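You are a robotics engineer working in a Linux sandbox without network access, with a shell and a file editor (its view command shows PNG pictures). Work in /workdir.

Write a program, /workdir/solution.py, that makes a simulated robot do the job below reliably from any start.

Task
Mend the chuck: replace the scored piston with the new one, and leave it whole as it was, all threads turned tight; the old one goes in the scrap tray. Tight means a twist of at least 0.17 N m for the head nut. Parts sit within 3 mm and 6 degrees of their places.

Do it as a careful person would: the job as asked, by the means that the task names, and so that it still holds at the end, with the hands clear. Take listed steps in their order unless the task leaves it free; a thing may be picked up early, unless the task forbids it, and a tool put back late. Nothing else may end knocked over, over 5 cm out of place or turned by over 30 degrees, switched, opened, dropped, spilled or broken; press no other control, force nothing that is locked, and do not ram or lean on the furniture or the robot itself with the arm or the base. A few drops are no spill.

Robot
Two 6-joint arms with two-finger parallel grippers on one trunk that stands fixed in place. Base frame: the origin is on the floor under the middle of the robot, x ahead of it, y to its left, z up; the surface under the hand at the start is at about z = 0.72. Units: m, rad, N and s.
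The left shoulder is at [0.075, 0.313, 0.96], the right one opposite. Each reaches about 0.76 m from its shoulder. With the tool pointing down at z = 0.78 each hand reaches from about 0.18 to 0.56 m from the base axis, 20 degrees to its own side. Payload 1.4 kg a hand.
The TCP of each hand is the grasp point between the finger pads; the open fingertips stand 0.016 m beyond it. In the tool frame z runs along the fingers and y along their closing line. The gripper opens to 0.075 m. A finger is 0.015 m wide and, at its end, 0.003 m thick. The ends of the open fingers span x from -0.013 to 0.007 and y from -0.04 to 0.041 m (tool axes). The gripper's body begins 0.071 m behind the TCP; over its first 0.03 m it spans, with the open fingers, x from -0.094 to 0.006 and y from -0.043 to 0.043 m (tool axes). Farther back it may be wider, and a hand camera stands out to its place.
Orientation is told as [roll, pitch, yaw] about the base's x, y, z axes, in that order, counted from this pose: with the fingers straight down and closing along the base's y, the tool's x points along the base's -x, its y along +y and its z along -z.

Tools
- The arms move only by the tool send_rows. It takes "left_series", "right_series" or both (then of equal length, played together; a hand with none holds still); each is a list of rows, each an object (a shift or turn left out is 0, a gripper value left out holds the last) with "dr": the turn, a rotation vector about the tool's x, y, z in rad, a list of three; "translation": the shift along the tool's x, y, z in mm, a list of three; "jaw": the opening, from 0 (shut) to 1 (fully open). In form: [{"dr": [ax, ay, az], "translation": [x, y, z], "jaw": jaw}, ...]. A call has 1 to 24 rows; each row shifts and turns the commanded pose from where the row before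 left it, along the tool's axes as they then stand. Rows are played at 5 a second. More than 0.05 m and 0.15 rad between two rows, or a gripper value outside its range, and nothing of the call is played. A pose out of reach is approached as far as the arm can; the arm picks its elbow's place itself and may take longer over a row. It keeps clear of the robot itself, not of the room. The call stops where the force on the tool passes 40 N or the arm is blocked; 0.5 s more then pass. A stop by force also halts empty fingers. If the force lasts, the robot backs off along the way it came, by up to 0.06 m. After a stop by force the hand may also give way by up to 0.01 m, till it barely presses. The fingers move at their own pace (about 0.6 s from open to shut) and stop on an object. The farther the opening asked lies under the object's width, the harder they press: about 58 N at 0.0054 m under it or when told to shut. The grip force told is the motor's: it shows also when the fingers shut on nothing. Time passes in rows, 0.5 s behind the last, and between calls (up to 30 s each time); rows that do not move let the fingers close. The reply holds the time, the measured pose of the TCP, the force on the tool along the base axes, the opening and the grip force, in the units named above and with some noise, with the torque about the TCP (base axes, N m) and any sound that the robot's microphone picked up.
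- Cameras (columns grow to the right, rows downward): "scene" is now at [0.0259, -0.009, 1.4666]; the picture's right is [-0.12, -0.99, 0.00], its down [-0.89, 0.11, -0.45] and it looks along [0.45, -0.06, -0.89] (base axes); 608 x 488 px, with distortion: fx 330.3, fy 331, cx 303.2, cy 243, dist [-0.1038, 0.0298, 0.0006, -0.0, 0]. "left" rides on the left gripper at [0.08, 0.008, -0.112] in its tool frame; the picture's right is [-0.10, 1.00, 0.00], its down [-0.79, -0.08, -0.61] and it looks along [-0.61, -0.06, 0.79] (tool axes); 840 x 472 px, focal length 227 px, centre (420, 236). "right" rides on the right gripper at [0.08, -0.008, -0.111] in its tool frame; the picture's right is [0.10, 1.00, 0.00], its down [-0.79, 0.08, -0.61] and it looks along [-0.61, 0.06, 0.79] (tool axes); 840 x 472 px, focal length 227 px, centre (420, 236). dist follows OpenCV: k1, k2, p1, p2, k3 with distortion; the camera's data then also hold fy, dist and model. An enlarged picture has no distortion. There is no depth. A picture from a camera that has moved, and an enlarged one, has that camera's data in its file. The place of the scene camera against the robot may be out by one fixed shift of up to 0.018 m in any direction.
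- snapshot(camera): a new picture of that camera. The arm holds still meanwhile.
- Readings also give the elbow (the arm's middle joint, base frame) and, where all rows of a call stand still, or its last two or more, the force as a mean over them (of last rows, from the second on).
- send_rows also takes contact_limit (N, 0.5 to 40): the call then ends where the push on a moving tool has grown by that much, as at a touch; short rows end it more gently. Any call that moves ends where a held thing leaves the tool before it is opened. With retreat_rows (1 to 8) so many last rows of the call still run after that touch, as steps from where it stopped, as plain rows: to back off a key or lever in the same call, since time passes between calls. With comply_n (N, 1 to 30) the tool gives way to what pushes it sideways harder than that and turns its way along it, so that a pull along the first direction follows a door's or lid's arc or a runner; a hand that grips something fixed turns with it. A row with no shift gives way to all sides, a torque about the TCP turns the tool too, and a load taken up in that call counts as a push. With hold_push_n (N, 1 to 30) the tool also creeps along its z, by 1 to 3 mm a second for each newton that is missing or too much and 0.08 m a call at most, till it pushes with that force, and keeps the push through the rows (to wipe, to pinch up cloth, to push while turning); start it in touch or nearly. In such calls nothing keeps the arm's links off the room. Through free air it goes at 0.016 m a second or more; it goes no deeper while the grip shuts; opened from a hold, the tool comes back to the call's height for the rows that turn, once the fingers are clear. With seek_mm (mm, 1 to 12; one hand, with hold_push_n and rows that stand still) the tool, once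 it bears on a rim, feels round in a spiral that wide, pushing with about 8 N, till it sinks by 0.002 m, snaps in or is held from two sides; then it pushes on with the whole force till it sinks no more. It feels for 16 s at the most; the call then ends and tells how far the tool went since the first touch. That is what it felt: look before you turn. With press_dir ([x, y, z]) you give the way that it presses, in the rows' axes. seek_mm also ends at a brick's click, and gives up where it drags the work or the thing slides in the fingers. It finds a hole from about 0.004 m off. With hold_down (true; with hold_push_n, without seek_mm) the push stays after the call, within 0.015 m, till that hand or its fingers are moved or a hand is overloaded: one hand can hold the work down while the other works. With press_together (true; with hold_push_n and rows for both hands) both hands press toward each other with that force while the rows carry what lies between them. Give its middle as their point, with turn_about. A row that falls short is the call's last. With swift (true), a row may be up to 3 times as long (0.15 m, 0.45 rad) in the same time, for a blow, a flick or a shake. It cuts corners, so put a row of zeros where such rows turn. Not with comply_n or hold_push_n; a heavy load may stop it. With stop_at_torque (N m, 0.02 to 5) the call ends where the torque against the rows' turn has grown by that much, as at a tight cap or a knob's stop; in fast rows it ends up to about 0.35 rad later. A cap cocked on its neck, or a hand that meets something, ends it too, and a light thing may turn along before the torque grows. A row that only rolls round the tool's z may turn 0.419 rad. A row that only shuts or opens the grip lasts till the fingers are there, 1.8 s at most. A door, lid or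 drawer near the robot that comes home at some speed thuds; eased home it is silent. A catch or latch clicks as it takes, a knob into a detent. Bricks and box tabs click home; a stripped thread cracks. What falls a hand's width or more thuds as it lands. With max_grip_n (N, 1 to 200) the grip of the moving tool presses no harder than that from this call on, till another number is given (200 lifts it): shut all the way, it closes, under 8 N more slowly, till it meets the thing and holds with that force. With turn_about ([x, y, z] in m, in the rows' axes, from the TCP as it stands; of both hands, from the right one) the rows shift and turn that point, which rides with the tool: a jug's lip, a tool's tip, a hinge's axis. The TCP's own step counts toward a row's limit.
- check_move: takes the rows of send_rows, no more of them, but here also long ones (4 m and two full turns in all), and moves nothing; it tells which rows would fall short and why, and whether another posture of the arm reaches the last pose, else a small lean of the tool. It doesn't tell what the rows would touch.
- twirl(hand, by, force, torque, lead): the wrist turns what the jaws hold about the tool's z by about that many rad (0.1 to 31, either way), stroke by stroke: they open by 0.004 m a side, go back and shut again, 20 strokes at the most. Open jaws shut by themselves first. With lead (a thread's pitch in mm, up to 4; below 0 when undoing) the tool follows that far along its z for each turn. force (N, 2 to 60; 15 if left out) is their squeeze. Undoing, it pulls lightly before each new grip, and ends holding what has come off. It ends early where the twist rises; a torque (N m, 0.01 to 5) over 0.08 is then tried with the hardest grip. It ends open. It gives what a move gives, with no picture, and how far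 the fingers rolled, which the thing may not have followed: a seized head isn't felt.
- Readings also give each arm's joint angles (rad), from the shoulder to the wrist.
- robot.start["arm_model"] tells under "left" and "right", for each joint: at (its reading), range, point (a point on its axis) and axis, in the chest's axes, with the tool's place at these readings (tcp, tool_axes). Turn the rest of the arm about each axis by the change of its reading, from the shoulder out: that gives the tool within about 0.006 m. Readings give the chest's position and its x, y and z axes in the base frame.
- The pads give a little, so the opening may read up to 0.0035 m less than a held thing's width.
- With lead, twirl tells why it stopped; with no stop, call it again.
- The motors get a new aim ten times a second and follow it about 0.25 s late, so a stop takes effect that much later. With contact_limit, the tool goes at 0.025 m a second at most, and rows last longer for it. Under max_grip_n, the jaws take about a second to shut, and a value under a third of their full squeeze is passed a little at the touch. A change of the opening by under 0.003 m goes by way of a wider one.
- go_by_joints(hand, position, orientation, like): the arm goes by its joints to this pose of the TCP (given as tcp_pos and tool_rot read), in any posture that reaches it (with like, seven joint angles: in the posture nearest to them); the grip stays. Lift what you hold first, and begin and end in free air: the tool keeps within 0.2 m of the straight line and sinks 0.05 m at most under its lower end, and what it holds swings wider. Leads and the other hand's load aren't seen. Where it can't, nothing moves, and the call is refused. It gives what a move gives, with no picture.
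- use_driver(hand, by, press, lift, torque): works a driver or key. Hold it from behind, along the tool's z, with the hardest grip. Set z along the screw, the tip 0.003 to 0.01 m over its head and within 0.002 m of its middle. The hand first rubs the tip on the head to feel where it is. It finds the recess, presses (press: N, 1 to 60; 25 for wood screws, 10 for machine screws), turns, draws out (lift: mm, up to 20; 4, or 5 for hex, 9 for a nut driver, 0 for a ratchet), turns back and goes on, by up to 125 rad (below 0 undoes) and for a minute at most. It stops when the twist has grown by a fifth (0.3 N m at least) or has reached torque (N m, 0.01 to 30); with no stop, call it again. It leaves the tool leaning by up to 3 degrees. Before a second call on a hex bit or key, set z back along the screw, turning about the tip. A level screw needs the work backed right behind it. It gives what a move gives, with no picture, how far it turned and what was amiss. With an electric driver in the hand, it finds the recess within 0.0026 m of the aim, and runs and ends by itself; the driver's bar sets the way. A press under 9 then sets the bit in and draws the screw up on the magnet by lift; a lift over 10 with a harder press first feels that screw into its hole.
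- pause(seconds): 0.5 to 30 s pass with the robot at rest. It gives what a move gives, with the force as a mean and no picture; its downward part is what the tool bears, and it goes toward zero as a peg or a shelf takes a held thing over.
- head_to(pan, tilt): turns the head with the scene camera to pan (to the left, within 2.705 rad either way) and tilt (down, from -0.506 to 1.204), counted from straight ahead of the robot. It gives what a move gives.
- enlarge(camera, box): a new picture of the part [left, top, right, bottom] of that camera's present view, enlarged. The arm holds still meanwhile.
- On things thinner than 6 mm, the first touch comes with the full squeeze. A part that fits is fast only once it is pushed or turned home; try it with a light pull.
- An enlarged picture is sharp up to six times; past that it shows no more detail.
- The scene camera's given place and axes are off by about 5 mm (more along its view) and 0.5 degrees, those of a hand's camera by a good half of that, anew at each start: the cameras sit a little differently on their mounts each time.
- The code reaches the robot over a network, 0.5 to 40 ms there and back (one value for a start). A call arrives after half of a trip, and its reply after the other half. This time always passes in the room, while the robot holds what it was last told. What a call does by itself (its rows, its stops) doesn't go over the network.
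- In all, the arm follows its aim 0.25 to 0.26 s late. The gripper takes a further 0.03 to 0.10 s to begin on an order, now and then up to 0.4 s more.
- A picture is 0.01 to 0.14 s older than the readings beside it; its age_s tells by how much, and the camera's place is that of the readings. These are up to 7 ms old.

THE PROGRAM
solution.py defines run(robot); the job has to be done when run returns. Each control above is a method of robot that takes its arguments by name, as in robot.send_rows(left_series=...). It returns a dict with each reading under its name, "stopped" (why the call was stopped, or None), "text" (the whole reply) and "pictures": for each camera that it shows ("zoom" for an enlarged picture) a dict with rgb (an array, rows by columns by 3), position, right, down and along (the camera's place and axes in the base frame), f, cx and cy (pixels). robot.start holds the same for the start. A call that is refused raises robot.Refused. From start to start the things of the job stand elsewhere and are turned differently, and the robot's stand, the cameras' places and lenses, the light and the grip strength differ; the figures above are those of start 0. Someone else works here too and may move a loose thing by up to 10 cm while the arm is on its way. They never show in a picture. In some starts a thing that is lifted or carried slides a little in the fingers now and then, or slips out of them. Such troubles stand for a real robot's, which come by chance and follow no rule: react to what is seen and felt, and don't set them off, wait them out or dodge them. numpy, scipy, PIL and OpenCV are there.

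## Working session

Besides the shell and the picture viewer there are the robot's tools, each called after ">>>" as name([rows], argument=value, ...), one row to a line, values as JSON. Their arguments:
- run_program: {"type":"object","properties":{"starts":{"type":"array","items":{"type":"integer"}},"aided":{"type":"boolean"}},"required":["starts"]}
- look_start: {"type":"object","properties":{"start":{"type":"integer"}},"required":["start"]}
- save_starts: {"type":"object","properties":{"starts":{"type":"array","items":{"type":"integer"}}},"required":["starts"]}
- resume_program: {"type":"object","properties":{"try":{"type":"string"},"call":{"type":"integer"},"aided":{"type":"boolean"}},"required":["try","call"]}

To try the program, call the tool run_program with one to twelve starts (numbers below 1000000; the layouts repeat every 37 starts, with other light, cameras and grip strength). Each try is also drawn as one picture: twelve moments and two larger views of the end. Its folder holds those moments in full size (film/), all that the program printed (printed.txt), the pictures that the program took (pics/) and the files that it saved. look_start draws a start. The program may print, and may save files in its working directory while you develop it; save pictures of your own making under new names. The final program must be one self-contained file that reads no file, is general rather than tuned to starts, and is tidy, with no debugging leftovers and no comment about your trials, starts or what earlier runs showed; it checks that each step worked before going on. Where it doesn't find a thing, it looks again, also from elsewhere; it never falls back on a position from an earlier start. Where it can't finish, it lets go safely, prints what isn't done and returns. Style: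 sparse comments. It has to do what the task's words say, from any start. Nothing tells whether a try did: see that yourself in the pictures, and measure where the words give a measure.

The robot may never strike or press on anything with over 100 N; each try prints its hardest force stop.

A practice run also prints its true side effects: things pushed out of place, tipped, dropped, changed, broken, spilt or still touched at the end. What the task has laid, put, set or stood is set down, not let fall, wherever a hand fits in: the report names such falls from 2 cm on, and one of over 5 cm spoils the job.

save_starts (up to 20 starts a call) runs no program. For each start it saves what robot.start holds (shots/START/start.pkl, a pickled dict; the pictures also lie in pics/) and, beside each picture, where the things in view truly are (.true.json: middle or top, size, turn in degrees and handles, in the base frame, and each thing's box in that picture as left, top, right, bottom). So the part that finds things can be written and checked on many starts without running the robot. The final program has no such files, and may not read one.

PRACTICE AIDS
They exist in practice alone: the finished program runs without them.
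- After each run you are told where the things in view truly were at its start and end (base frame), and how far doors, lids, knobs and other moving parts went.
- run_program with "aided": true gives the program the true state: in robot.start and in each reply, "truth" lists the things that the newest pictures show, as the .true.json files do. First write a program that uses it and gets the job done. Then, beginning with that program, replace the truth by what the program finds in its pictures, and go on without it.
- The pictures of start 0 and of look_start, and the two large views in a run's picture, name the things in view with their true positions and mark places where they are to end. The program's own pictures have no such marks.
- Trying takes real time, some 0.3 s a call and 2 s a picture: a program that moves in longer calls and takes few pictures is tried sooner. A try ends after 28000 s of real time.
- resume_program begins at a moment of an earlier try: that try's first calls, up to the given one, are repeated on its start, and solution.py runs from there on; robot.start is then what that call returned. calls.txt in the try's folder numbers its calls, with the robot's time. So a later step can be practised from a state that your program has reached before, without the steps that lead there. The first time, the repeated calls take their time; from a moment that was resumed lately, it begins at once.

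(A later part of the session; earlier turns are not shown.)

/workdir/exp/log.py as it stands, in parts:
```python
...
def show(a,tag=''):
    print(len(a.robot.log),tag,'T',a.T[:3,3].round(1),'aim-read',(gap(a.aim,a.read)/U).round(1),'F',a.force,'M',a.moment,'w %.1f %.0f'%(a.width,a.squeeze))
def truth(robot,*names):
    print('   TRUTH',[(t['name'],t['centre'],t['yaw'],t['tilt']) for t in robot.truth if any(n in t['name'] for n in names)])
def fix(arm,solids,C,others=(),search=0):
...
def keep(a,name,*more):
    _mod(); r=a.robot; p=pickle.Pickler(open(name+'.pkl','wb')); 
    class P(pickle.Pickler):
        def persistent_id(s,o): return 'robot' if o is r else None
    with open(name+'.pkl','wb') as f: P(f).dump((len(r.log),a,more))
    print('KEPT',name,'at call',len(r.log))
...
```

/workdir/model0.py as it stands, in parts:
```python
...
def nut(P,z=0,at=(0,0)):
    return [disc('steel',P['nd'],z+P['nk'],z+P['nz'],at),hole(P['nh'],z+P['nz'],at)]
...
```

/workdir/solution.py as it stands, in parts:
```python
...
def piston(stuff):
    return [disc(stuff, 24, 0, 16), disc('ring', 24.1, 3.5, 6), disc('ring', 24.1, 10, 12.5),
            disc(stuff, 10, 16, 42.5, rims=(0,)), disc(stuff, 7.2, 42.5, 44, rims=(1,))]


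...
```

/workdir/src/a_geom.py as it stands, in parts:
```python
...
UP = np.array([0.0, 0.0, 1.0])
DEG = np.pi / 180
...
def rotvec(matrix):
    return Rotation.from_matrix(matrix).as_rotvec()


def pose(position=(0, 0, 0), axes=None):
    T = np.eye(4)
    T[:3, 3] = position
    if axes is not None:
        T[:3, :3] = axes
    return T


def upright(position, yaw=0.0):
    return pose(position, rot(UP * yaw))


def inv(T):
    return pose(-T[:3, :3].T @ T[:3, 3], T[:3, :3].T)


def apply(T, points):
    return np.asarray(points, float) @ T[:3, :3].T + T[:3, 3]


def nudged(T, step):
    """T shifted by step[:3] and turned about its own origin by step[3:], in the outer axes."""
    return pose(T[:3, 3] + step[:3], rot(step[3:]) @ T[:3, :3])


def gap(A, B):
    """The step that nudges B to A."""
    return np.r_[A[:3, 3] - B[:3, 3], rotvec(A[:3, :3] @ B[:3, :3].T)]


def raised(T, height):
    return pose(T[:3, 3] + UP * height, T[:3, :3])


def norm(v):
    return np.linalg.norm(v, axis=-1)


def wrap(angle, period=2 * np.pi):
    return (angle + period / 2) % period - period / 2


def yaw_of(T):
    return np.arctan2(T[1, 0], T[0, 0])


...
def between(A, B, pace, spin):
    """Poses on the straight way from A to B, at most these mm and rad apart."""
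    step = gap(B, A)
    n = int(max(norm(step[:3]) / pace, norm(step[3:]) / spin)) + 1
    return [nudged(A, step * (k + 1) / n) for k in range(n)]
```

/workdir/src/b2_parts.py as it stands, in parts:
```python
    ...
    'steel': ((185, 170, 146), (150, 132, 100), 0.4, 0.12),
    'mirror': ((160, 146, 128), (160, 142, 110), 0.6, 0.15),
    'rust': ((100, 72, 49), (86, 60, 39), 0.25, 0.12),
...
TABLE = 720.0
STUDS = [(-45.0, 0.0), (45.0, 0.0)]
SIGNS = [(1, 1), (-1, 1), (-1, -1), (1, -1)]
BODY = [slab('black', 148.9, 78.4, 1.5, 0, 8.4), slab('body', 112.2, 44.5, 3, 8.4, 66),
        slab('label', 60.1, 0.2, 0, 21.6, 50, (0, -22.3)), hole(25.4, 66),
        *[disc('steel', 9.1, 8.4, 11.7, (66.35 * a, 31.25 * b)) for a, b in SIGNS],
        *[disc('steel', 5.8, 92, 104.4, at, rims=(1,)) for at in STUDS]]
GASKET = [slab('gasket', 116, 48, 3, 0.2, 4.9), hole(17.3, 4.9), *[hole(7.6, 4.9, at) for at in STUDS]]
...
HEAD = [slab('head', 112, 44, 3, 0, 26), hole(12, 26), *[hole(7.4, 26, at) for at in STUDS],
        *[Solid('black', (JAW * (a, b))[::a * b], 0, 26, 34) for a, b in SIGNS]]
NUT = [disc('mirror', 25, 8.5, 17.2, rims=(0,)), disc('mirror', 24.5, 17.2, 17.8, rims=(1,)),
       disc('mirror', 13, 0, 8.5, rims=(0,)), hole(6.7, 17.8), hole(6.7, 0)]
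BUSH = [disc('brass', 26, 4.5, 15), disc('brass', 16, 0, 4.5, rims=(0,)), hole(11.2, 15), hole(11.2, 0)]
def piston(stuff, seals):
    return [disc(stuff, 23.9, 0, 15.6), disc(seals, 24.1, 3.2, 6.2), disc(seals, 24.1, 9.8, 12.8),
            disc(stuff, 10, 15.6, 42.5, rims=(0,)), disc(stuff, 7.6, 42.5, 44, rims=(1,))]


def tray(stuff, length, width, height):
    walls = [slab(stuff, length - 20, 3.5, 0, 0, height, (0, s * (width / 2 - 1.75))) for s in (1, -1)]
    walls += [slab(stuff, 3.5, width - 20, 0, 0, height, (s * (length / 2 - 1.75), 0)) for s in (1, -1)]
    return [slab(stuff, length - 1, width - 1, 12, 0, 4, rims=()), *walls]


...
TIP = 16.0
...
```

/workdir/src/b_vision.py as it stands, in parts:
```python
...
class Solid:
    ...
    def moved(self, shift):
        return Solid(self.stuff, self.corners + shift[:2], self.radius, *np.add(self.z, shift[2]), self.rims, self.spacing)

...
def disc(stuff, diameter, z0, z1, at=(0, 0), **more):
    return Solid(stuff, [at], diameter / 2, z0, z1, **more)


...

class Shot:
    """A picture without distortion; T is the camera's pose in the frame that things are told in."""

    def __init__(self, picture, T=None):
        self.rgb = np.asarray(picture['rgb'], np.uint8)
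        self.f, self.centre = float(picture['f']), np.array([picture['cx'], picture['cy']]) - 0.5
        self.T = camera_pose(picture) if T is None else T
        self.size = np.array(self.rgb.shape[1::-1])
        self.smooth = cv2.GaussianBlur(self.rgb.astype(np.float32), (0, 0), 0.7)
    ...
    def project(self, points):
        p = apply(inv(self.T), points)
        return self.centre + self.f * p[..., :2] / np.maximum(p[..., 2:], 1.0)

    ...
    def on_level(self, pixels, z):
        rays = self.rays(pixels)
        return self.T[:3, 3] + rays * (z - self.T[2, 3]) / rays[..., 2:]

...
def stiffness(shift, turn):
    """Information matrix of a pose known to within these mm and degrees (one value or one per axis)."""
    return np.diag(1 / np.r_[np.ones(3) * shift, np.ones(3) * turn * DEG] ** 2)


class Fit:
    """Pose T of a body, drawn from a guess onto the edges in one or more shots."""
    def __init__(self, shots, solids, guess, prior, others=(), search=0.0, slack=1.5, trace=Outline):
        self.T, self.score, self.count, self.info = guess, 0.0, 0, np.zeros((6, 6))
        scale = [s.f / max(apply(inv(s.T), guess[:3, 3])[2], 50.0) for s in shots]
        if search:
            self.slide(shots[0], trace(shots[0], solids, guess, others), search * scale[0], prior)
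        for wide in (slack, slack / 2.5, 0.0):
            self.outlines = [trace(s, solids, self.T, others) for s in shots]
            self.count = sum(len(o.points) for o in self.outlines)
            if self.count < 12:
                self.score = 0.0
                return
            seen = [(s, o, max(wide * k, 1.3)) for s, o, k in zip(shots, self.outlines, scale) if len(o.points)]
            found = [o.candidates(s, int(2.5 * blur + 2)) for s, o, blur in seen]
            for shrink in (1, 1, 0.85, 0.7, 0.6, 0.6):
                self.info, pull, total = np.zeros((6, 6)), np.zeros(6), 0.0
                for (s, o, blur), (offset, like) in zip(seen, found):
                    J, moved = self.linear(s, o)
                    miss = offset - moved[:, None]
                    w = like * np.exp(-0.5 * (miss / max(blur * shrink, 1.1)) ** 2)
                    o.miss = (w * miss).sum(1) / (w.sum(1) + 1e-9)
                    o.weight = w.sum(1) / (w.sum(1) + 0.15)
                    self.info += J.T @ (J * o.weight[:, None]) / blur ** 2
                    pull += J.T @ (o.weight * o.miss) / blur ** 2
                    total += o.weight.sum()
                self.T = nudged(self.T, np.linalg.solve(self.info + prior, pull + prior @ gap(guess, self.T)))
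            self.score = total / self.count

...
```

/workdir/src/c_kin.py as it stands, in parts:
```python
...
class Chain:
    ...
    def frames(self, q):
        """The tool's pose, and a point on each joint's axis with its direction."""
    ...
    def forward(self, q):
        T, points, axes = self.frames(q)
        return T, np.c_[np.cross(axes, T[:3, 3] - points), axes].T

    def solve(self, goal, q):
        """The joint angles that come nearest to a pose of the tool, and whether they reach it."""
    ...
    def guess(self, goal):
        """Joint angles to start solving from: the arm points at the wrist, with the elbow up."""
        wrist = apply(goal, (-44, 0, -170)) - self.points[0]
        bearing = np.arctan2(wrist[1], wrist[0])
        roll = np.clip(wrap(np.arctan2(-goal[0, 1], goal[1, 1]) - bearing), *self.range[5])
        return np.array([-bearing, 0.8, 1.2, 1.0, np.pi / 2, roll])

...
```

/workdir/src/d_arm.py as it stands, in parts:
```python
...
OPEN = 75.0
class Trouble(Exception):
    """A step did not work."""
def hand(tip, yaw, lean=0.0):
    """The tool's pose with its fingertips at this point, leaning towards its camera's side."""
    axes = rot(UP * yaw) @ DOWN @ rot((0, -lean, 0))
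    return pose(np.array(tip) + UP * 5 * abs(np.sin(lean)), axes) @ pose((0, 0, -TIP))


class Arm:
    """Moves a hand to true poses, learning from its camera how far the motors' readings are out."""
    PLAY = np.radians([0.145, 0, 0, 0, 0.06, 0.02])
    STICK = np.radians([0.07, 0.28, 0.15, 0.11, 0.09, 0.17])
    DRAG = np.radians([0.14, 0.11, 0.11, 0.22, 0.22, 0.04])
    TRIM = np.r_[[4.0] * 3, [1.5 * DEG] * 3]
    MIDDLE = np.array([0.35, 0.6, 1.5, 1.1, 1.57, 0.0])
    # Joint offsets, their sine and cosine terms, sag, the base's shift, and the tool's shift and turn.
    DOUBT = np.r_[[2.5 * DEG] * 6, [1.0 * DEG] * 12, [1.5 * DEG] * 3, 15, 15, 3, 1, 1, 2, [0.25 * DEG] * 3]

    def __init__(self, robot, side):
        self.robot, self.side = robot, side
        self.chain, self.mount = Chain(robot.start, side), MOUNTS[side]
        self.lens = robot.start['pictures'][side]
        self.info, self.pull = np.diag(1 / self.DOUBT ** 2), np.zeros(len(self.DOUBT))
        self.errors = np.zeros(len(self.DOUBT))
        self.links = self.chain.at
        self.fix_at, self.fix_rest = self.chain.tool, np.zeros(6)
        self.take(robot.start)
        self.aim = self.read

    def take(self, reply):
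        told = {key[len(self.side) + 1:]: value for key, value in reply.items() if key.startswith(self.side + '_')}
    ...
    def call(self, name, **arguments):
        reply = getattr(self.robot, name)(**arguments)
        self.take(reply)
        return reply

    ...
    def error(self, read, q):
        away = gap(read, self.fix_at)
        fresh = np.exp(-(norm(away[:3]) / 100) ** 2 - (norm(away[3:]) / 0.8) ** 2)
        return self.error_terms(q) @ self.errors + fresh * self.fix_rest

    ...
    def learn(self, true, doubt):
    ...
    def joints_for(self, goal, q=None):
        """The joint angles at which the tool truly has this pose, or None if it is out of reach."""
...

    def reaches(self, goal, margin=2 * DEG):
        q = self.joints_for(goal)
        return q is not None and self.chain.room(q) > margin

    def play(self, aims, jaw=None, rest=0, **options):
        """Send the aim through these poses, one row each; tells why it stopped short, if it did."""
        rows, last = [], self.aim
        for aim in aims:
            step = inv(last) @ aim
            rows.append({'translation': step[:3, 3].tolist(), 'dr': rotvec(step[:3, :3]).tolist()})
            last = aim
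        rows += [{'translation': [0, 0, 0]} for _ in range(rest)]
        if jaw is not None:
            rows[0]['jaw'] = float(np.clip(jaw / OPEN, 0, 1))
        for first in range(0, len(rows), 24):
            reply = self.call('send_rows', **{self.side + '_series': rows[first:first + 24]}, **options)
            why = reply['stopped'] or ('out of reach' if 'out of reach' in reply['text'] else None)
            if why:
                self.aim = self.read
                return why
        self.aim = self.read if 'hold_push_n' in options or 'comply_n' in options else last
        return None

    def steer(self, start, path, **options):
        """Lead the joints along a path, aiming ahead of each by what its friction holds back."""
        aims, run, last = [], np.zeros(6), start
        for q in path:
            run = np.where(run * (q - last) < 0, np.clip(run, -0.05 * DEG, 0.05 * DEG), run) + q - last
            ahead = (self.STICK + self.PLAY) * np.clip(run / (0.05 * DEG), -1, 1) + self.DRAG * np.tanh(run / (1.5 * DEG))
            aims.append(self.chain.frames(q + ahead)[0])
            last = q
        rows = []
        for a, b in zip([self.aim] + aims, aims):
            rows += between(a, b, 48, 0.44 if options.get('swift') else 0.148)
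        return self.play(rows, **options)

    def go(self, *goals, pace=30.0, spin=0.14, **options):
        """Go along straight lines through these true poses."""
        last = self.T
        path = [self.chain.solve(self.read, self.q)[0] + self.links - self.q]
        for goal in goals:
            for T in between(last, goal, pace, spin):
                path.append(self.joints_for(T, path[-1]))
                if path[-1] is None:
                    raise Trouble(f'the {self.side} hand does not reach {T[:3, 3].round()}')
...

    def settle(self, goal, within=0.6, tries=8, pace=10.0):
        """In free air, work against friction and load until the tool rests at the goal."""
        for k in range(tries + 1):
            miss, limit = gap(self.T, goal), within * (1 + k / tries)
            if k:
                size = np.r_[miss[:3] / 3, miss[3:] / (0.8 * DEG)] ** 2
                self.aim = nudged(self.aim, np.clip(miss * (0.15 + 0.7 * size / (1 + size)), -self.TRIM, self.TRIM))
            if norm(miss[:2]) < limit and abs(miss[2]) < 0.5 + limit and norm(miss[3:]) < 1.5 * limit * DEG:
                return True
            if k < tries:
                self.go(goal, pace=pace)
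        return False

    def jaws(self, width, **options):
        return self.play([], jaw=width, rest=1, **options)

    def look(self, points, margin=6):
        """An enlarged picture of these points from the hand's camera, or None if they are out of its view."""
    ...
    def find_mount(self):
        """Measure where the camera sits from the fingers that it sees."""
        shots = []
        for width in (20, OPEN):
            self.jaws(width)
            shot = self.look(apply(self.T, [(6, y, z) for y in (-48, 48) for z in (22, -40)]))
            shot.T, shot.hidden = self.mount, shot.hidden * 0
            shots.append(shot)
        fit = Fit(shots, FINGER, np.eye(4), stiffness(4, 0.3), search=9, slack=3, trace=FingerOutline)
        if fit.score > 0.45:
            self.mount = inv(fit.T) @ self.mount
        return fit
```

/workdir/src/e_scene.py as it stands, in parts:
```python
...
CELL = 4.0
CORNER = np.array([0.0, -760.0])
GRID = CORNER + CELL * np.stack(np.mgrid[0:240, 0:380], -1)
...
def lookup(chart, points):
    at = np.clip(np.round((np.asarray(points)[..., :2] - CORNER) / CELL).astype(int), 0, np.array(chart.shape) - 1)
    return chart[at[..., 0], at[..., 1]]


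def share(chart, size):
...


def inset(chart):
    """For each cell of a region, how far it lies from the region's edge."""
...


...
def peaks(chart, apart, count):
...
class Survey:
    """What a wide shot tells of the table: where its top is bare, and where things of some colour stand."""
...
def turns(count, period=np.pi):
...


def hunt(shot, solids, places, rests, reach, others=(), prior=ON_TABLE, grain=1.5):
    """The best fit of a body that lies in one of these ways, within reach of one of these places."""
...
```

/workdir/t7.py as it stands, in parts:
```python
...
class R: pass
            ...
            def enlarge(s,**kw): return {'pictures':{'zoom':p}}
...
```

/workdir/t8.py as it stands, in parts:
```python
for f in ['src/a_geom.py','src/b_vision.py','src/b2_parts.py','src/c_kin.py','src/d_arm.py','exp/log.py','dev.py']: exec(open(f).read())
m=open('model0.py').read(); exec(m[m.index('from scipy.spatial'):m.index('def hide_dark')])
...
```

```bash
cd /workdir && python3 - <<'E'
s=open('src/b2_parts.py').read()
s=s.replace("disc(stuff, 23.9, 0, 15.6), disc(seals, 24.1, 3.2, 6.2), disc(seals, 24.1, 9.8, 12.8)","disc(stuff, 23.9, 0.8, 16), disc(seals, 24.1, 3.2, 6.1), disc(seals, 24.1, 10.2, 13.1)").replace("disc(stuff, 10, 15.6, 42.5","disc(stuff, 10, 16, 42.5")
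s=s.replace("(160, 142, 110), 0.6, 0.15)","(160, 142, 110), 0.6, 0.25)")
open('src/b2_parts.py','w').write(s)
s=open('src/b_vision.py').read()
s=s.replace("        if search:\n            self.slide","        if trace is Outline and is_round(solids):\n            prior = prior + 1e9 * np.outer(*[np.r_[0, 0, 0, guess[:3, 2]]] * 2)\n        if search:\n            self.slide")
s=s.replace("class Shot:","def is_round(solids):\n    return not any(solid.corners.any() for solid in solids)\n\n\nclass Shot:")
open('src/b_vision.py','w').write(s)
s=open('src/d_arm.py').read()
a=s.index('    def play('); b=s.index('    def settle(')
s=s[:a]+'''    def play(self, aims, jaw=None, rest=0, **options):
        """Send the aim through these poses, one row each; tells whether a limit that was asked for ended it."""
        rows, last = [], self.aim
        for aim in aims:
            step = inv(last) @ aim
            rows.append({'translation': step[:3, 3].tolist(), 'dr': rotvec(step[:3, :3]).tolist()})
            last = aim
        rows += [{'translation': [0, 0, 0]} for _ in range(rest)]
        if jaw is not None:
            rows[0]['jaw'] = float(np.clip(jaw / OPEN, 0, 1))
        for first in range(0, len(rows), 24):
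            reply = self.call('send_rows', **{self.side + '_series': rows[first:first + 24]}, **options)
            if reply['stopped'] or 'out of reach' in reply['text']:
                self.aim, self.push = self.read, 0.0
                if reply['stopped'] and 'stop_at_torque' in options:
                    return True
                raise Trouble(f"the {self.side} arm stopped: {reply['stopped'] or 'out of reach'}")
            self.aim = ([self.aim] + aims)[:first + 25][-1]
        return False

    def steer(self, path, push=0.0, **options):
        """Lead the joints along a path, aiming ahead of each by what friction, load and a push hold back."""
        aims, run = [self.aim], np.zeros(6)
        for last, q, down in zip(path, path[1:], np.linspace(self.push, push, len(path))[1:]):
            run = np.where(run * (q - last) < 0, np.clip(run, -0.05 * DEG, 0.05 * DEG), run) + q - last
            ahead = (self.STICK + self.PLAY) * np.clip(run / (0.05 * DEG), -1, 1) + self.DRAG * np.tanh(run / (1.5 * DEG))
            ahead += self.chain.forward(q)[1][2] * ((self.part.weight if self.part else 0) - down) / self.SPRING
            aims += between(aims[-1], self.chain.frames(q + ahead)[0], 48, 0.44 if options.get('swift') else 0.148)
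        self.push = push
        return self.play(aims[1:], **options)

    def line(self, goals, pace, spin=0.13, start=None):
        """The joints' path along straight lines through these true poses."""
        last = self.T if start is None else start
        path = [self.chain.solve(self.read, self.q)[0] + self.links - self.q if start is None else self.joints_for(start)]
        for goal in goals:
            for T in between(last, goal, pace, spin):
                path.append(self.joints_for(T, path[-1]))
            last = goal
        if any(q is None for q in path):
            raise Trouble(f'the {self.side} hand does not reach its goal')
        return path

    def go(self, *goals, pace=10.0, spin=0.13, **options):
        return self.steer(self.line(goals, pace, spin), **options)

    def arc(self, a, b):
        """The joints' shortest path from one posture to another."""
        step = gap(self.chain.frames(b)[0], self.chain.frames(a)[0])
        n = int(max(norm(step[:3]) / 30, norm(step[3:]) / 0.12, abs(b - a).max() / 0.14)) + 1
        return list(np.linspace(a, b, n + 1))

    def true_pose(self, q):
        read = self.chain.frames(q)[0]
        return nudged(read, self.error(read, q))

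'''+s[b:]
s=s.replace("    MIDDLE =","    SPRING = 1000 * np.array([80, 80, 80, 10, 10, 10.0])\n    MIDDLE =")
s=s.replace("        self.aim = self.read\n\n    def take","        self.aim, self.push = self.read, 0.0\n        self.part, self.sighted, self.parked = None, False, False\n\n    def take")
a=s.index('    def reaches('); b=s.index('    def play(')
s=s[:a]+'''    def room(self, *goals):
        """The least room that the joints have left at these poses; below zero if one is out of reach."""
        least, q = np.pi, None
        for goal in goals:
            q = self.joints_for(goal, q)
            if q is None:
                return -1.0
            least = min(least, self.chain.room(q))
        return least

    def bearing(self, point):
        return np.arctan2(*(point - self.chain.points[0])[1::-1])

'''+s[b:]
s=s.replace('''        if fit.score > 0.45:
            self.mount = inv(fit.T) @ self.mount
        return fit''','''        print('mount', fit.score, gap(fit.T, np.eye(4)) / U)  #D
        if fit.score > 0.5:
            self.mount = inv(fit.T) @ self.mount
        return fit.score > 0.5''')
open('src/d_arm.py','w').write(s)
E
cat > src/f_bench.py <<'E'
# ---------------------------------------------------------------- what stands on the bench

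class Thing:
    def __init__(self, name, solids):
        self.name, self.solids, self.round = name, solids, is_round(solids)
        hull = np.vstack([solid.hull() for solid in solids])
        self.low, self.high = hull.min(0) * (1, 1, 0), hull.max(0)
        self.T, self.seated = None, False

    def corners(self, margin=0.0):
        return np.array(np.meshgrid(*zip(self.low - margin, self.high + margin))).reshape(3, -1).T

    def depth_of(self, points):
        """How deep each point lies in the thing's box; below zero outside."""
        p = apply(inv(self.T), points)
        return np.minimum(p - self.low, self.high - p).min(-1)


class Part(Thing):
    """A part of the chuck. It starts to engage at entry above its seat; grip is where the fingertips go."""

    def __init__(self, name, solids, seat, entry, width, grip, leans, weight=0.4):
        super().__init__(name, solids)
        self.seat, self.entry, self.width, self.grip, self.weight = np.array(seat, float), entry, width, grip, weight
        self.leans, self.seated, self.in_hand = np.radians(leans), True, None
        self.fitted = [solid.moved(self.seat) for solid in solids]


class Bench:
    """Keeps track of where things are, from the cameras."""

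    def __init__(self, robot):
        self.robot = robot
        self.arms = [Arm(robot, side) for side in ('left', 'right')]
        self.chuck = Thing('chuck', BODY)
        self.scrap, self.stock = Thing('scrap tray', tray('red', 130, 110, 25)), Thing('blue tray', tray('blue', 120, 100, 11))
        self.nuts = [Part('head nut', NUT, (x, y, 97), 8, 24.5, 6, (0, 12, 22, 32)) for x, y in STUDS]
        self.head = Part('jaw head', HEAD, (0, 0, 71), 34, 45, 6, (0, 12, -12, 24, -24), 2.0)
        self.bush = Part('guide bush', BUSH, (0, 0, 66.5), 23.5, 26, 6.5, (8, 18, 28))
        self.gasket = Part('gasket', GASKET, (0, 0, 66), 39, 48, 0, (0, 12, -12, 24, -24))
        self.old = Part('scored piston', piston('rust', 'black'), (0, 0, 46), 20, 10, 24, (15, 0, 28, 40))
        self.new = Part('new piston', piston('mirror', 'ring'), (0, 0, 46), 20, 10, 24, (15, 0, 28, 40))
        self.new.seated = False
        self.parts = [*self.nuts, self.head, self.bush, self.gasket, self.old, self.new]
        self.gaze, self.lift = tuple(robot.start['head pan, tilt']), 0.0
        self.survey = self.bare = self.blocked = None

    def things(self, *but):
        for arm in self.arms:
            if arm.part:
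                arm.part.T = arm.T @ arm.part.in_hand
        return [t for t in (self.chuck, self.scrap, self.stock, *self.parts) if t.T is not None and t not in but]

    def bodies(self, *but):
        return [(thing.solids, thing.T) for thing in self.things(*but)]

    def stack(self):
        return [self.chuck] + [part for part in self.parts if part.seated]

    def stack_solids(self):
        return BODY + [solid for part in self.stack()[1:] for solid in part.fitted]

    def seat_of(self, part):
        return self.chuck.T @ pose(part.seat)

    def floor_at(self, point):
        trays = [t for t in (self.scrap, self.stock) if t.T is not None]
        return np.r_[point[:2], TABLE + 4 * any(t.depth_of(np.r_[point[:2], TABLE + 5]) > 2 for t in trays)]

    # The scene camera

    def scene_shot(self, points=None):
        lens = self.robot.start['pictures']['scene']
        size = np.array(lens['rgb'].shape[1::-1])
        low, high = np.zeros(2), size
        if points is not None:
            p = apply(inv(self.survey.shot.T), points)
            flat = p[:, :2] / np.maximum(p[:, 2:], 50)
            k1, k2 = lens.get('dist', (0, 0))[:2]
            r2 = np.minimum((flat ** 2).sum(1, keepdims=True), 2)
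            pixels = flat * (1 + k1 * r2 + k2 * r2 ** 2) * lens['f'] + (lens['cx'], lens['cy'])
            low = np.clip(pixels.min(0), 0, size - 40)
            high = np.clip(pixels.max(0), low + 40, size)
        shot = Shot(self.robot.enlarge(camera='scene', box=[int(v) for v in (*low, *high)])['pictures']['zoom'])
        shot.T = raised(shot.T, self.lift)
        return shot

    def scene_view(self, place, radius):
        return self.scene_shot([place + (radius * a, radius * b, 20) for a, b in SIGNS])

    def surveys(self):
        """Wide views of the table, the head turning to another side for each."""
        pan, tilt = self.robot.start['head pan, tilt']
        for gaze in ((pan, tilt), (pan - 0.45, 1.0), (pan + 0.45, 1.0)):
            if gaze != self.gaze:
                self.robot.head_to(pan=gaze[0], tilt=gaze[1])
                self.gaze = gaze
            self.survey = Survey(self.scene_shot())
            yield self.survey

    def find_chuck(self):
        for survey in self.surveys():
            for place in survey.places('black'):
                fit = hunt(self.scene_view(place, 150), self.stack_solids(), [place], turns(30, 2 * np.pi), 75,
                           prior=stiffness(30, (0.3, 0.3, 20)), grain=3)
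                print('chuck?', place, fit and (fit.score, fit.T[:3, 3], yaw_of(fit.T) / DEG))  #D
                if fit and fit.score > 0.55:
                    self.lift += TABLE - fit.T[2, 3]
                    self.chuck.T = upright((*fit.T[:2, 3], TABLE), yaw_of(fit.T))
                    for part in self.stack()[1:]:
                        part.T = self.seat_of(part)
                    return
        raise Trouble('the chuck is not in sight')

    def find_tray(self, thing, surveys):
        for survey in surveys:
            for place in survey.places(thing.solids[0].stuff)[:2]:
                fit = hunt(self.scene_view(place, 130), thing.solids, [place], turns(18), 55, self.bodies(thing), grain=2.5)
                print(thing.name, place, fit and (fit.score, fit.T[:3, 3], yaw_of(fit.T) / DEG))  #D
                if fit and fit.score > 0.33:
                    thing.T = upright((*fit.T[:2, 3], TABLE), yaw_of(fit.T))
                    return True
        return False

    def shadow(self, things, margin):
        """The cells of the table that these things hide from the scene camera."""
        chart = np.zeros(GRID.shape[:2], np.uint8)
        for thing in things:
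            ground = self.survey.shot.on_level(self.survey.shot.project(apply(thing.T, thing.corners(margin))), TABLE)
            cv2.fillConvexPoly(chart, cv2.convexHull(((ground[:, 1::-1] - CORNER[::-1]) / CELL).astype(np.int32)), 1)
        return chart > 0

    def map_table(self):
        """Chart where there is table under the known things, and where unknown things may stand in the hands' way."""
        self.bare = self.survey.bare | (self.shadow(self.things(), 25) & self.survey.top)
        self.bare = cv2.morphologyEx(self.bare.astype(np.uint8), cv2.MORPH_CLOSE, np.ones((4, 4), np.uint8)) > 0
        shoulders = [(arm.chain.points[0][:2] - CORNER) / CELL for arm in self.arms]
        between_us = np.zeros(self.bare.shape, np.uint8)
        cv2.fillConvexPoly(between_us, cv2.convexHull(np.vstack([np.argwhere(self.bare), shoulders])[:, ::-1].astype(np.int32)), 1)
        free = self.bare | ((between_us > 0) & ((inset(self.survey.top) < 12) | (GRID[..., 0] < 240)))
        self.blocked = inset(~free)

    def find_part(self, part):
        """Look for a loose part all over the table."""
        for survey in self.surveys():
            known = [thing for thing in self.things(part) if thing not in (self.scrap, self.stock)]
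            odd = ~survey.bare & (inset(survey.top) > 8) & ~self.shadow(known, -8) & (inset(~survey.bare) < 90)
            odd &= (share(survey.bare, 100) > 0.5) | self.shadow(self.things(part), 40)
            odd &= np.min([norm(GRID - arm.chain.points[0][:2]) for arm in self.arms], 0) < 680
            places = [self.floor_at(at) for at in GRID[::8, ::8][share(odd, 36)[::8, ::8] > 0.04]]
            fits = []
            while places:
                middle = np.mean([p for p in places if norm(p - places[0]) < 160], 0)
                near = [abs(p - middle).max() < 100 or p is places[0] for p in places]
                fits.append(hunt(self.scene_view(middle, 130), part.solids, [p for p, n in zip(places, near) if n],
                                 turns(1 if part.round else 18), 26, self.bodies(part)))
                places = [p for p, n in zip(places, near) if not n]
            print(part.name, [(round(f.score, 2), f.count, f.T[:3, 3].round()) for f in fits if f])  #D
            fit = max(filter(None, fits), key=lambda f: f.score, default=None)
            if fit and fit.score > 0.5:
                part.T = upright(self.floor_at(fit.T[:3, 3]), yaw_of(fit.T))
                return
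        raise Trouble(f'the {part.name} is not in sight')

    # The hands' cameras

    def fix(self, arm):
        """Learn the hand's true pose from how its camera sees the chuck."""
        T, C = arm.T, self.chuck.T
        lever = np.eye(6)
        lever[:3, 3:] = np.cross(np.eye(3), C[:3, 3] - T[:3, 3]).T
        doubt = lever @ arm.doubt() @ lever.T
        search = np.clip(2 * np.sqrt(np.trace(doubt[:3, :3])), 8, 70)
        shot = arm.look(apply(C, self.chuck.corners(search / 2) + UP * 5))
        if shot is None:
            return False
        solids, others, prior = self.stack_solids(), self.bodies(*self.stack()), np.linalg.inv(4 * doubt)
        fit = Fit([shot], solids, C, prior, others)
        if fit.score < 0.6:
            wide = Fit([shot], solids, C, prior, others, search=search, slack=4)
            fit = max(fit, Fit([shot], solids, wide.T, prior, others), key=lambda f: f.score)
        true, back = C @ inv(fit.T) @ T, np.linalg.inv(lever)
        print('  fix', len(self.robot.log), '%.2f %d' % (fit.score, fit.count), gap(true, T) / U)  #D
        if fit.score < 0.55 or fit.count < 120:
            return False
        arm.learn(true, back @ np.linalg.inv(fit.info / 4 + stiffness(50, 20)) @ back.T)
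        return True

    def see(self, arm, thing, reach):
        """Find a thing that stands within reach of where it was last seen."""
        shot = arm.look(apply(thing.T, thing.corners(4) + reach * np.sign(thing.corners()) * (1, 1, 0)))
        if shot is None:
            return False
        steps = np.arange(-(reach // 32), reach // 32 + 1) * 32
        places = [thing.T[:3, 3] + (x, y, 0) for x in steps for y in steps]
        if isinstance(thing, Part):
            places = [self.floor_at(place) for place in places]
        rests = [upright((0, 0, 0), yaw_of(thing.T)) @ T for T in turns(1 if thing.round or reach < 32 else 18)]
        prior = stiffness((30, 30, 0.03 if thing in self.nuts else 2), (0.1, 0.1, 20))
        fit = hunt(shot, thing.solids, places, rests, min(reach, 24), self.bodies(thing), prior)
        print('  see', len(self.robot.log), thing.name, reach, fit and ('%.2f %d' % (fit.score, fit.count), fit.T[:3, 3], gap(fit.T, thing.T) / U))  #D
        if not fit or fit.score < (0.5 if isinstance(thing, Part) else 0.36):
            return False
        thing.T = upright(fit.T[:3, 3], yaw_of(fit.T))
        return True

    def see_held(self, arm):
        """Measure how the part sits between the fingers."""
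        part, others = arm.part, self.bodies(arm.part)
        shot = arm.look(apply(part.T, part.corners(10)))
        axes = np.kron(np.eye(2), arm.T[:3, :3])
        firm = stiffness((2, 2, 0.03 if part in self.nuts else 0.5), 0.1 if part.round else 1)
        fit = Fit([shot], part.solids, part.T, axes @ firm @ axes.T, others)
        print('  held', len(self.robot.log), part.name, '%.2f %d' % (fit.score, fit.count), axes.T @ gap(fit.T, part.T) / U)  #D
        if fit.score > 0.5:
            part.in_hand = inv(arm.T) @ fit.T
E
cat > src/g_job.py <<'E'
# ---------------------------------------------------------------- moving things about

def hand_points(width):
    """Points on the fingers, the gripper's body and the camera, in the tool's axes."""
    finger = np.array([(-4, 3, 16), (6, 3, 16), (-18, 5, 2), (6, 5, 2), (-28, 10, -16), (6, 10, -16),
                       (-38, 17, -34), (6, 17, -34), (-45, 23, -52), (6, 23, -52)]) + (0, width / 2, 0)
    body = [(x, y, -71) for x in (-94, -44, 6) for y in (0, 45)] + [(60, 24, -92), (100, 24, -105), (105, 24, -135), (-80, 35, -200)]
    half = np.vstack([finger, body])
    return np.vstack([half, half * (1, -1, 1)])


def grip_of(part, lean):
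    """The part's pose in the axes of a tool that holds it."""
    return inv(hand(UP * part.grip, 0, lean))


class Hands(Bench):
    """Picks, carries and sets down parts, clear of everything else."""
    STAND = np.array([180.0, 915.0])

    def clash(self, arm, tool, width, but=(), load=None):
        """How far the hand and its load would reach into the margin round anything else."""
        points = apply(tool, np.vstack([hand_points(width), np.zeros((0, 3)) if load is None else load]))
        depths = [thing.depth_of(points).max() + 8 for thing in self.things(arm.part, *but)]
        depths.append((self.STAND - points[:, ::2]).min(1).max())
        depths.append(np.minimum(lookup(self.blocked, points), TABLE + 280 - points[:, 2]).max())
        return max(0.0, *depths)

    def travel(self, arm, goal, jaw=None):
        """Go up, across and down to a pose, no higher than the things in the way ask for."""
        load = apply(arm.part.in_hand, arm.part.corners()) if arm.part else np.zeros((0, 3))
        width, best = max(arm.width, jaw or 0), None
        for level in TABLE + np.array([20, 40, 60, 90, 120, 132, 150, 180]):
            ends = []
            for T in (arm.T, goal):
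                rise = max(0, level - apply(T, np.vstack([load, UP * TIP]))[:, 2].min())
                ends.append(next((raised(T, h) for h in np.arange(rise, 0, -6) if arm.room(raised(T, h)) > DEG), T))
            up, down = arm.line([ends[0]], 20), arm.line([goal], 15, start=ends[1])
            across = arm.arc(up[-1], down[0])
            fine = np.linspace(across[0], across[-1], 2 * len(across))
            depth = sum(self.clash(arm, arm.true_pose(q), width, load=load) for q in fine)
            if best is None or depth < best[0] - 5:
                best = depth, up + across[1:] + down[1:]
            if depth == 0:
                break
        print('  travel', arm.side, goal[:3, 3].round(), 'level', level, 'clash', round(best[0]), len(best[1]))  #D
        arm.parked = False
        arm.steer(best[1], jaw=jaw)

    def park(self, arm):
        if arm.parked:
            return
        rest = hand(arm.chain.points[0] * (0, 1.07, 0) + (270, 0, TABLE + 340), 0, 25 * DEG)
        rise = TABLE + 190 - arm.T[2, 3]
        up = arm.line([next((raised(arm.T, h) for h in np.arange(rise, 0, -10) if arm.room(raised(arm.T, h)) > DEG), arm.T)], 25)
        arm.steer(up + arm.arc(up[-1], arm.joints_for(rest))[1:])
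        arm.parked = True

    def park_both(self):
        for arm in self.arms:
            self.park(arm)

    def wake(self, arm):
        """Clear the way for an arm and, the first time, find where its camera and its hand truly are."""
        self.park(self.other(arm))
        if arm.sighted:
            return
        reach = norm(GRID - arm.chain.points[0][:2])
        plain = inset(self.bare & ~self.shadow(self.things(), 0)) * (reach < 470) * (GRID[..., 0] > 350)
        for at in peaks(plain, 80, 4):
            yaw = arm.bearing(np.r_[at, 0])
            self.travel(arm, hand((*(at - 70 * np.array([np.cos(yaw), np.sin(yaw)])), TABLE + 150), yaw))
            if arm.find_mount():
                break
        middle, fixes = self.chuck.T[:3, 3], 0
        bearing = arm.bearing(middle)
        for height, turn, lean in ((175, 0, 10), (150, 45, 0), (150, -45, 0), (140, 0, 32), (140, 80, 10), (160, -20, 20)):
            for back in range(20, 400, 20):
                tip = middle + (-back * np.cos(bearing), -back * np.sin(bearing), height)
                view = hand(tip, bearing + turn * DEG * min(1, 60 / back), (lean + min(back / 10, 20)) * DEG)
                if arm.room(view) > 6 * DEG:
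                    self.travel(arm, view)
                    fixes += self.fix(arm)
                    break
        if fixes < 3:
            raise Trouble(f"the {arm.side} hand's camera does not find the chuck")
        arm.sighted = True

    def other(self, arm):
        return self.arms[arm is self.arms[0]]

    def stance(self, arm, part, T, in_hand):
        """What it costs to hold a part at this pose, and the turn of that pose which costs least."""
        on_chuck = self.chuck.depth_of(T[:3, 3]) > 0
        top = max(apply(t.T, t.corners())[:, 2].max() for t in self.stack() if t is not part)
        rise = top + 10 - T[2, 3] if on_chuck else 45
        but = self.stack() if on_chuck else [t for t in self.things() if t.depth_of(T[:3, 3] + UP) > 0]
        bearing, best = arm.bearing(T[:3, 3]), (np.inf, None)
        for yaw in bearing + np.radians(range(-100, 101, 20)) if part.round else yaw_of(T) + np.array([0, np.pi]):
            tool = upright(T[:3, 3], yaw) @ inv(in_hand)
            cost = abs(wrap(yaw - bearing)) + self.clash(arm, tool, part.width + 16, (part, *but)) / 2
            if cost < best[0]:
                room = arm.room(raised(tool, rise), tool) / DEG
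                cost += max(0, 8 - room) ** 2 / 6 if room > 1 else np.inf
            if cost < best[0]:
                best = cost, upright(T[:3, 3], yaw)
        return best

    def plan(self, arm, part, *poses):
        """The cost and the lean of the best grip with which an arm gets a part to all of these poses."""
        best = (np.inf, 0.0)
        for k, lean in enumerate(part.leans):
            if k < best[0]:
                best = min(best, (k + sum(self.stance(arm, part, T, grip_of(part, lean))[0] for T in poses), lean))
        return best

    def free_spot(self, part, near, cost):
        """The pose on bare table, close to a point, that suits a cost best."""
        free = self.bare.copy()
        for thing in self.things(part):
            free &= thing.depth_of(np.dstack([GRID, np.full(free.shape, thing.T[2, 3] + 1)])) < 0
        room, edge = inset(free), inset(self.bare)
        outline = np.array([(x, y, 0) for x in np.linspace(part.low[0], part.high[0], 5) for y in (part.low[1], 0, part.high[1])])
        spots = []
        for at in GRID[::4, ::4][room[::4, ::4] > 35]:
            for turn in turns(1 if part.round else 4):
                T = upright((*at, TABLE), yaw_of(self.chuck.T)) @ turn
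                clear = lookup(room, apply(T, outline)).min()
                if clear > 22:
                    risk = max(0, 40 - clear) / 8 + max(0, 80 - lookup(edge, apply(T, outline)).min()) / 20
                    spots.append((norm(at - near[:2]) / 40 + risk, T))
        best = (np.inf, None)
        for base, T in sorted(spots, key=lambda spot: spot[0])[:150]:
            if base + 1.5 < best[0]:
                best = min(best, (base + cost(T), T), key=lambda spot: spot[0])
        if best[1] is None:
            raise Trouble(f'there is no free place for the {part.name}')
        print('  spot', part.name, apply(inv(self.chuck.T), best[1][:3, 3]), round(best[0], 1))  #D
        return best[1]

    def grasp(self, arm, part):
        arm.jaws(0, max_grip_n=200)
        show(arm, 'grasp ' + part.name)  #D
        if abs(arm.width + 1.3 - part.width) > 3:
            arm.jaws(part.width + 16)
            raise Trouble(f'the fingers missed the {part.name}')
        part.in_hand = inv(arm.T) @ part.T
        part.in_hand[1, 3] = 0
        arm.part, part.seated = part, False

    def release(self, arm):
        part, arm.part = arm.part, None
        part.T = arm.T @ part.in_hand
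        arm.go(arm.T)
        arm.jaws(part.width + 14)

    def pick(self, arm, part, lean):
        """Take a loose part from where it stands."""
        grip, hover = grip_of(part, lean), part.high[2] - part.grip + 16
        for _ in range(4):
            T = self.stance(arm, part, part.T, grip)[1]
            if T is None:
                raise Trouble(f'the {part.name} is out of reach')
            self.travel(arm, raised(T, hover) @ inv(grip), jaw=part.width + 22)
            self.fix(arm)
            if not self.see(arm, part, 20):
                part.T = None
                raise Trouble(f'the {part.name} is not where it was')
            if norm(part.T[:2, 3] - T[:2, 3]) < 6:
                break
        part.T = upright(part.T[:3, 3], yaw_of(T) + (0 if part.round else wrap(yaw_of(part.T) - yaw_of(T), np.pi)))
        tool = part.T @ inv(grip)
        arm.settle(raised(tool, hover - 10), 1.5)
        arm.settle(raised(tool, max(0, 4 - part.grip)), 0.8, pace=6)
        if part.grip < 4:
            arm.go(raised(tool, -2), pace=2)
        self.grasp(arm, part)
        arm.go(raised(arm.T, 20), pace=6)

    def put(self, arm, T):
        """Set the held part down on the table or in a tray."""
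        part = arm.part
        T = self.stance(arm, part, T, part.in_hand)[1]
        if T is None:
            raise Trouble(f'the place for the {part.name} is out of reach')
        self.travel(arm, raised(T, 14) @ inv(part.in_hand))
        self.see_held(arm)
        self.fix(arm)
        tool = T @ inv(part.in_hand)
        arm.settle(raised(tool, 7), 1.2)
        for depth in range(5, 21, 5):
            arm.go(raised(tool, -depth), pace=3)
            show(arm, 'put %.1f' % (arm.T[2, 3] - tool[2, 3]))  #D
            if arm.T[2, 3] > tool[2, 3] - depth + 3:
                break
        self.release(arm)
        part.T = upright(self.floor_at(part.T[:3, 3]), yaw_of(part.T))
        arm.go(raised(arm.T, part.high[2] - part.grip + 16), pace=8)
        if not self.see(arm, part, 15):
            part.T = None
            raise Trouble(f'the {part.name} does not stand where it was put')


# ---------------------------------------------------------------- the repair

class Repair(Hands):
    PITCH = 1.0
    TIGHT = 0.36

    def lift_off(self, part):
        """Draw a part up off the chuck."""
        arm = self.arm
        self.wake(arm)
        cost, lean = self.plan(arm, part, part.T)
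        print('LIFT', part.name, cost, lean / DEG)  #D
        if cost == np.inf:
            raise Trouble(f'the {part.name} is out of reach')
        grip = grip_of(part, lean)
        part.T = self.stance(arm, part, part.T, grip)[1]
        tool, rise = part.T @ inv(grip), self.chuck.high[2] + 9 - part.seat[2]
        self.travel(arm, raised(tool, rise - part.grip), jaw=part.width + 14)
        self.fix(arm)
        arm.settle(raised(tool, rise - part.grip - 5), 1.5)
        arm.settle(raised(tool, 5), 1.5)
        self.fix(arm)
        arm.settle(raised(tool, -1.0 * (part is self.gasket)), 0.7)
        self.grasp(arm, part)
        arm.go(raised(arm.T, rise), pace=4)
        show(arm, 'lifted')  #D
        self.see_held(arm)

    def set_aside(self):
        arm, part = self.arm, self.arm.part
        near = self.chuck.T[:3, 3] + 0.12 * (arm.chain.points[0] - self.chuck.T[:3, 3])
        self.put(arm, self.free_spot(part, near, lambda T: self.stance(arm, part, T, part.in_hand)[0]))

    def height(self, seat):
        """How far the held part is above its seat."""
        return (self.arm.T @ self.arm.part.in_hand)[2, 3] - seat[2, 3]

    def line_up(self, seat, attempt):
        """Bring the held part just over where it engages; later attempts feel round that place."""
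        arm, part = self.arm, self.arm.part
        arm.settle(raised(seat, part.entry + 5) @ inv(part.in_hand), 1.2)
        self.see_held(arm)
        self.fix(arm)
        aside = 0.5 * np.sqrt(max(0, attempt - 1)) * np.array([np.cos(2.4 * attempt), np.sin(2.4 * attempt), 0])
        seat = pose(aside) @ seat
        arm.settle(raised(seat, part.entry + 2) @ inv(part.in_hand), 0.45)
        print('  lined up', len(self.robot.log), gap(arm.T @ part.in_hand, seat) / U)  #D
        return seat

    def insert(self, part):
        """Lower the held part on to the chuck and press it home."""
        arm = self.arm
        seat = self.stance(arm, part, self.seat_of(part), part.in_hand)[1]
        if seat is None:
            raise Trouble(f'the seat of the {part.name} is out of reach')
        self.travel(arm, raised(seat, part.entry + 9) @ inv(part.in_hand))
        for attempt in range(12):
            tool = self.line_up(seat, attempt) @ inv(part.in_hand)
            arm.go(raised(tool, part.entry - 10), pace=2)
            show(arm, 'entered %.1f' % (self.height(seat) - part.entry))  #D
            if self.height(seat) > part.entry - 5:
                continue
            arm.go(raised(tool, -2), pace=4)
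            show(arm, 'down %.1f' % self.height(seat))  #D
            arm.go(arm.T, arm.T, arm.T, push=5)
            show(arm, 'pressed %.1f' % self.height(seat))  #D
            if self.height(seat) < 2.2:
                break
        else:
            raise Trouble(f'the {part.name} does not go on to its seat')
        self.release(arm)
        part.T, part.seated = self.seat_of(part), True
        arm.go(raised(arm.T, self.chuck.high[2] + 10 - part.seat[2] - part.grip), pace=8)
        self.fix(arm)

    def sweep(self, nut):
        """The lean of the hand, and its first and last yaw, for the longest stroke round a stud."""
        stud, best = self.seat_of(nut)[:3, 3], (0.5, None)
        for lean in nut.leans:
            first = None
            for yaw in self.arm.bearing(stud) + np.radians(range(-126, 127, 6)):
                if self.arm.room(hand(stud + UP * 32, yaw, lean), hand(stud + UP * 8, yaw, lean)) < 3 * DEG:
                    first = None
                    continue
                first = yaw if first is None else first
                if yaw - first - 1.5 * lean > best[0]:
                    best = yaw - first - 1.5 * lean, (lean, first, yaw)
        if best[1] is None:
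            raise Trouble('a stud is out of reach')
        print('SWEEP', np.degrees(best[1]))  #D
        return best[1]

    def turn(self, start, stud, angle, heights, **options):
        """Swing the hand from a pose round the stud, rising by these heights on the way."""
        t = np.linspace(0, 1, int(abs(angle) / 0.37) + 2)[1:]
        rise = np.interp(t, np.linspace(0, 1, len(heights)), heights)
        poses = [upright(stud + UP * h, angle * k) @ pose(-stud) @ start for k, h in zip(t, rise)]
        return self.arm.go(*poses, spin=0.41, swift=True, **options)

    def unscrew(self, nut):
        """Undo a nut under a light pull, stroke by stroke, until it comes off in the fingers."""
        arm, stud = self.arm, self.seat_of(nut)[:3, 3]
        self.wake(arm)
        lean, first, last = self.sweep(nut)
        start = hand(stud + UP * 11, first, lean)
        self.travel(arm, raised(start, 21), jaw=44)
        self.fix(arm)
        turned = 0.0
        while turned < 12 * 2 * np.pi:
            arm.settle(start, 1.0)
            nut.T = upright(stud + UP * min(self.PITCH * turned / (2 * np.pi), 6.5), first)
            self.grasp(arm, nut)
            level = arm.T[2, 3]
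            self.turn(start, stud, last - first, (0, 10, 10, 10))
            turned += last - first
            show(arm, 'undone %.2f rise %.1f' % (turned / 2 / np.pi, arm.T[2, 3] - level))  #D
            if arm.T[2, 3] - level > 4:
                arm.go(hand(stud + UP * 30, last, lean))
                return
            arm.part = None
            arm.jaws(44)
            self.turn(hand(stud + UP * 11, last, lean), stud, first - last, (7, 7, 7, 7, 0))
        raise Trouble('a nut does not come off')

    def screw_on(self, nut):
        arm, stud = self.arm, self.seat_of(nut)[:3, 3]
        self.wake(arm)
        lean, first, last = self.sweep(nut)
        self.pick(arm, nut, lean)
        seat = upright(stud, last)
        self.travel(arm, raised(seat, nut.entry + 12) @ inv(nut.in_hand))
        for attempt in range(10):
            tool = self.line_up(seat, attempt) @ inv(nut.in_hand)
            arm.go(raised(tool, nut.entry - 5), pace=2)
            arm.go(arm.T, arm.T, push=4)
            show(arm, 'on stud %.1f' % self.height(seat))  #D
            self.turn(raised(tool, self.height(seat)), stud, first - last, (0, -1), push=4)
            level = self.height(seat)
            show(arm, 'started %.1f' % level)  #D
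            arm.go(raised(arm.T, 9), pace=3)
            show(arm, 'pulled %.1f' % (self.height(seat) - level)); truth(self.robot, 'nut')  #D
            if self.height(seat) - level < 4:
                break
            self.turn(arm.T, stud, last - first, (3, 3))
        else:
            raise Trouble('a nut does not catch its thread')
        arm.part, nut.T = None, raised(seat, 3)
        start = hand(stud + UP * 11, last, lean)
        turned = last - first
        while turned < 9 * 2 * np.pi:
            arm.jaws(44, max_grip_n=200)
            back = last - first - wrap(yaw_of(arm.T @ inv(hand(stud, first, lean))) - 2) - 2
            self.turn(hand(stud + UP * 11, last - back, lean), stud, back, (7, 7, 7, 7, 0))
            arm.settle(start, 1.0)
            arm.jaws(0, max_grip_n=12)
            turned += last - first
            if turned < 5.6 * 2 * np.pi:
                self.turn(start, stud, first - last, (0, 0))
                show(arm, 'run down %.2f' % (turned / 2 / np.pi))  #D
                continue
            snug = arm.go(*[hand(stud + UP * 11, yaw, lean) for yaw in np.linspace(last, first, 12)[1:]], spin=0.1, stop_at_torque=0.15)
            show(arm, 'run down %.2f %s' % (turned / 2 / np.pi, snug)); truth(self.robot, 'nut')  #D
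            if snug:
                break
        arm.jaws(44, max_grip_n=200)
        mid = (first + last) / 2 + 0.4
        back = mid - first - wrap(yaw_of(arm.T @ inv(hand(stud, first, lean))) - 2) - 2
        self.turn(hand(stud + UP * 11, mid - back, lean), stud, back, (7, 7, 7, 7, 3))
        nut.T, nut.seated = self.seat_of(nut), True
        self.fix(arm)
        arm.settle(hand(stud + UP * 11, mid, lean), 0.8)
        arm.jaws(0)
        for k in range(50):
            arm.play([upright(stud, -0.7 * DEG) @ pose(-stud) @ arm.aim], rest=2)
            show(arm, 'tighten %d' % k); truth(self.robot, 'nut')  #D
            if arm.moment[2] > self.TIGHT + .1:
                break
        arm.go(arm.T)
        arm.jaws(44)
        arm.go(raised(arm.T, 20))

    def bring(self, part, goal, arms):
        """Get a loose part into the fingers of one of these arms, with a grip that suits its goal."""
        cost, lean, arm = min(((*self.plan(arm, part, part.T, goal), arm) for arm in arms), key=lambda plan: plan[0])
        print('BRING', part.name, cost, lean / DEG, arm.side)  #D
        if cost > 12:
            arm = min(arms, key=lambda a: self.plan(a, part, goal)[0])
            helper = self.other(arm)
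            spot = self.meeting_spot(part, lambda T: self.plan(helper, part, T)[0] + self.plan(arm, part, T)[0])
            self.wake(helper)
            self.pick(helper, part, self.plan(helper, part, part.T, spot)[1])
            self.put(helper, spot)
            lean = self.plan(arm, part, part.T, goal)[1]
        self.wake(arm)
        self.pick(arm, part, lean)
        return arm

    def meeting_spot(self, part, cost):
        return self.free_spot(part, np.array([340.0, 0.0]), cost)

    def scrap_old(self):
        arm, part = self.arm, self.old
        goal = raised(self.scrap.T, 4)
        if self.stance(arm, part, goal, part.in_hand)[0] > 8:
            self.put(arm, self.meeting_spot(part, lambda T: self.stance(arm, part, T, part.in_hand)[0] + self.plan(self.other(arm), part, T)[0]))
            arm = self.bring(part, goal, self.arms)
        self.travel(arm, raised(self.stance(arm, part, goal, part.in_hand)[1], 40) @ inv(part.in_hand))
        self.see(arm, self.scrap, 24)
        self.put(arm, upright(self.floor_at(self.scrap.T[:3, 3])))

    def refit(self, part):
        self.bring(part, self.seat_of(part), [self.arm])
        self.insert(part)

    def look_round(self):
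        self.park_both()
        self.find_chuck()
        self.find_tray(self.stock, [self.survey])
        if not self.find_tray(self.scrap, self.surveys()):
            raise Trouble('the scrap tray is not in sight')
        self.find_part(self.new)
        self.map_table()
        self.arm = min(self.arms, key=lambda arm: norm(arm.chain.points[0] - self.chuck.T[:3, 3]))
E
cat > exp/e10.py <<'E'
def steps(j):
    S=[(j.look_round,)]
    for n in j.nuts: S+=[(j.unscrew,n),(j.set_aside,)]
    for p in(j.head,j.bush,j.gasket): S+=[(j.lift_off,p),(j.set_aside,)]
    S+=[(j.lift_off,j.old),(j.scrap_old,)]+[(j.refit,p) for p in(j.new,j.gasket,j.bush,j.head)]+[(j.screw_on,n) for n in j.nuts[::-1]]
    return S
def exp(robot):
    j=Repair(robot)
    for k,s in enumerate(steps(j)):
        print('STEP',k,s[0].__name__,[p.name for p in s[1:]],'cpu %.0f'%time.process_time()); s[0](*s[1:])
        if k in(10,12,16): keep(j,'s%d'%k)
E
cat > mk.sh <<'E'
#!/bin/bash
for f in src/a_geom.py src/b_vision.py src/b2_parts.py src/c_kin.py src/d_arm.py src/e_scene.py src/f_bench.py src/g_job.py exp/log.py "$@"; do cat $f; echo; echo; done > solution.py
E
sed -i "s/for t in robot.truth if any/for t in robot.truth or [] if any/" exp/log.py; ./mk.sh exp/e10.py; python3 -c "import ast;ast.parse(open('solution.py').read())"; python3 -m pyflakes solution.py 2>&1 | head -5
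```

```text
python3.13: No module named pyflakes
```

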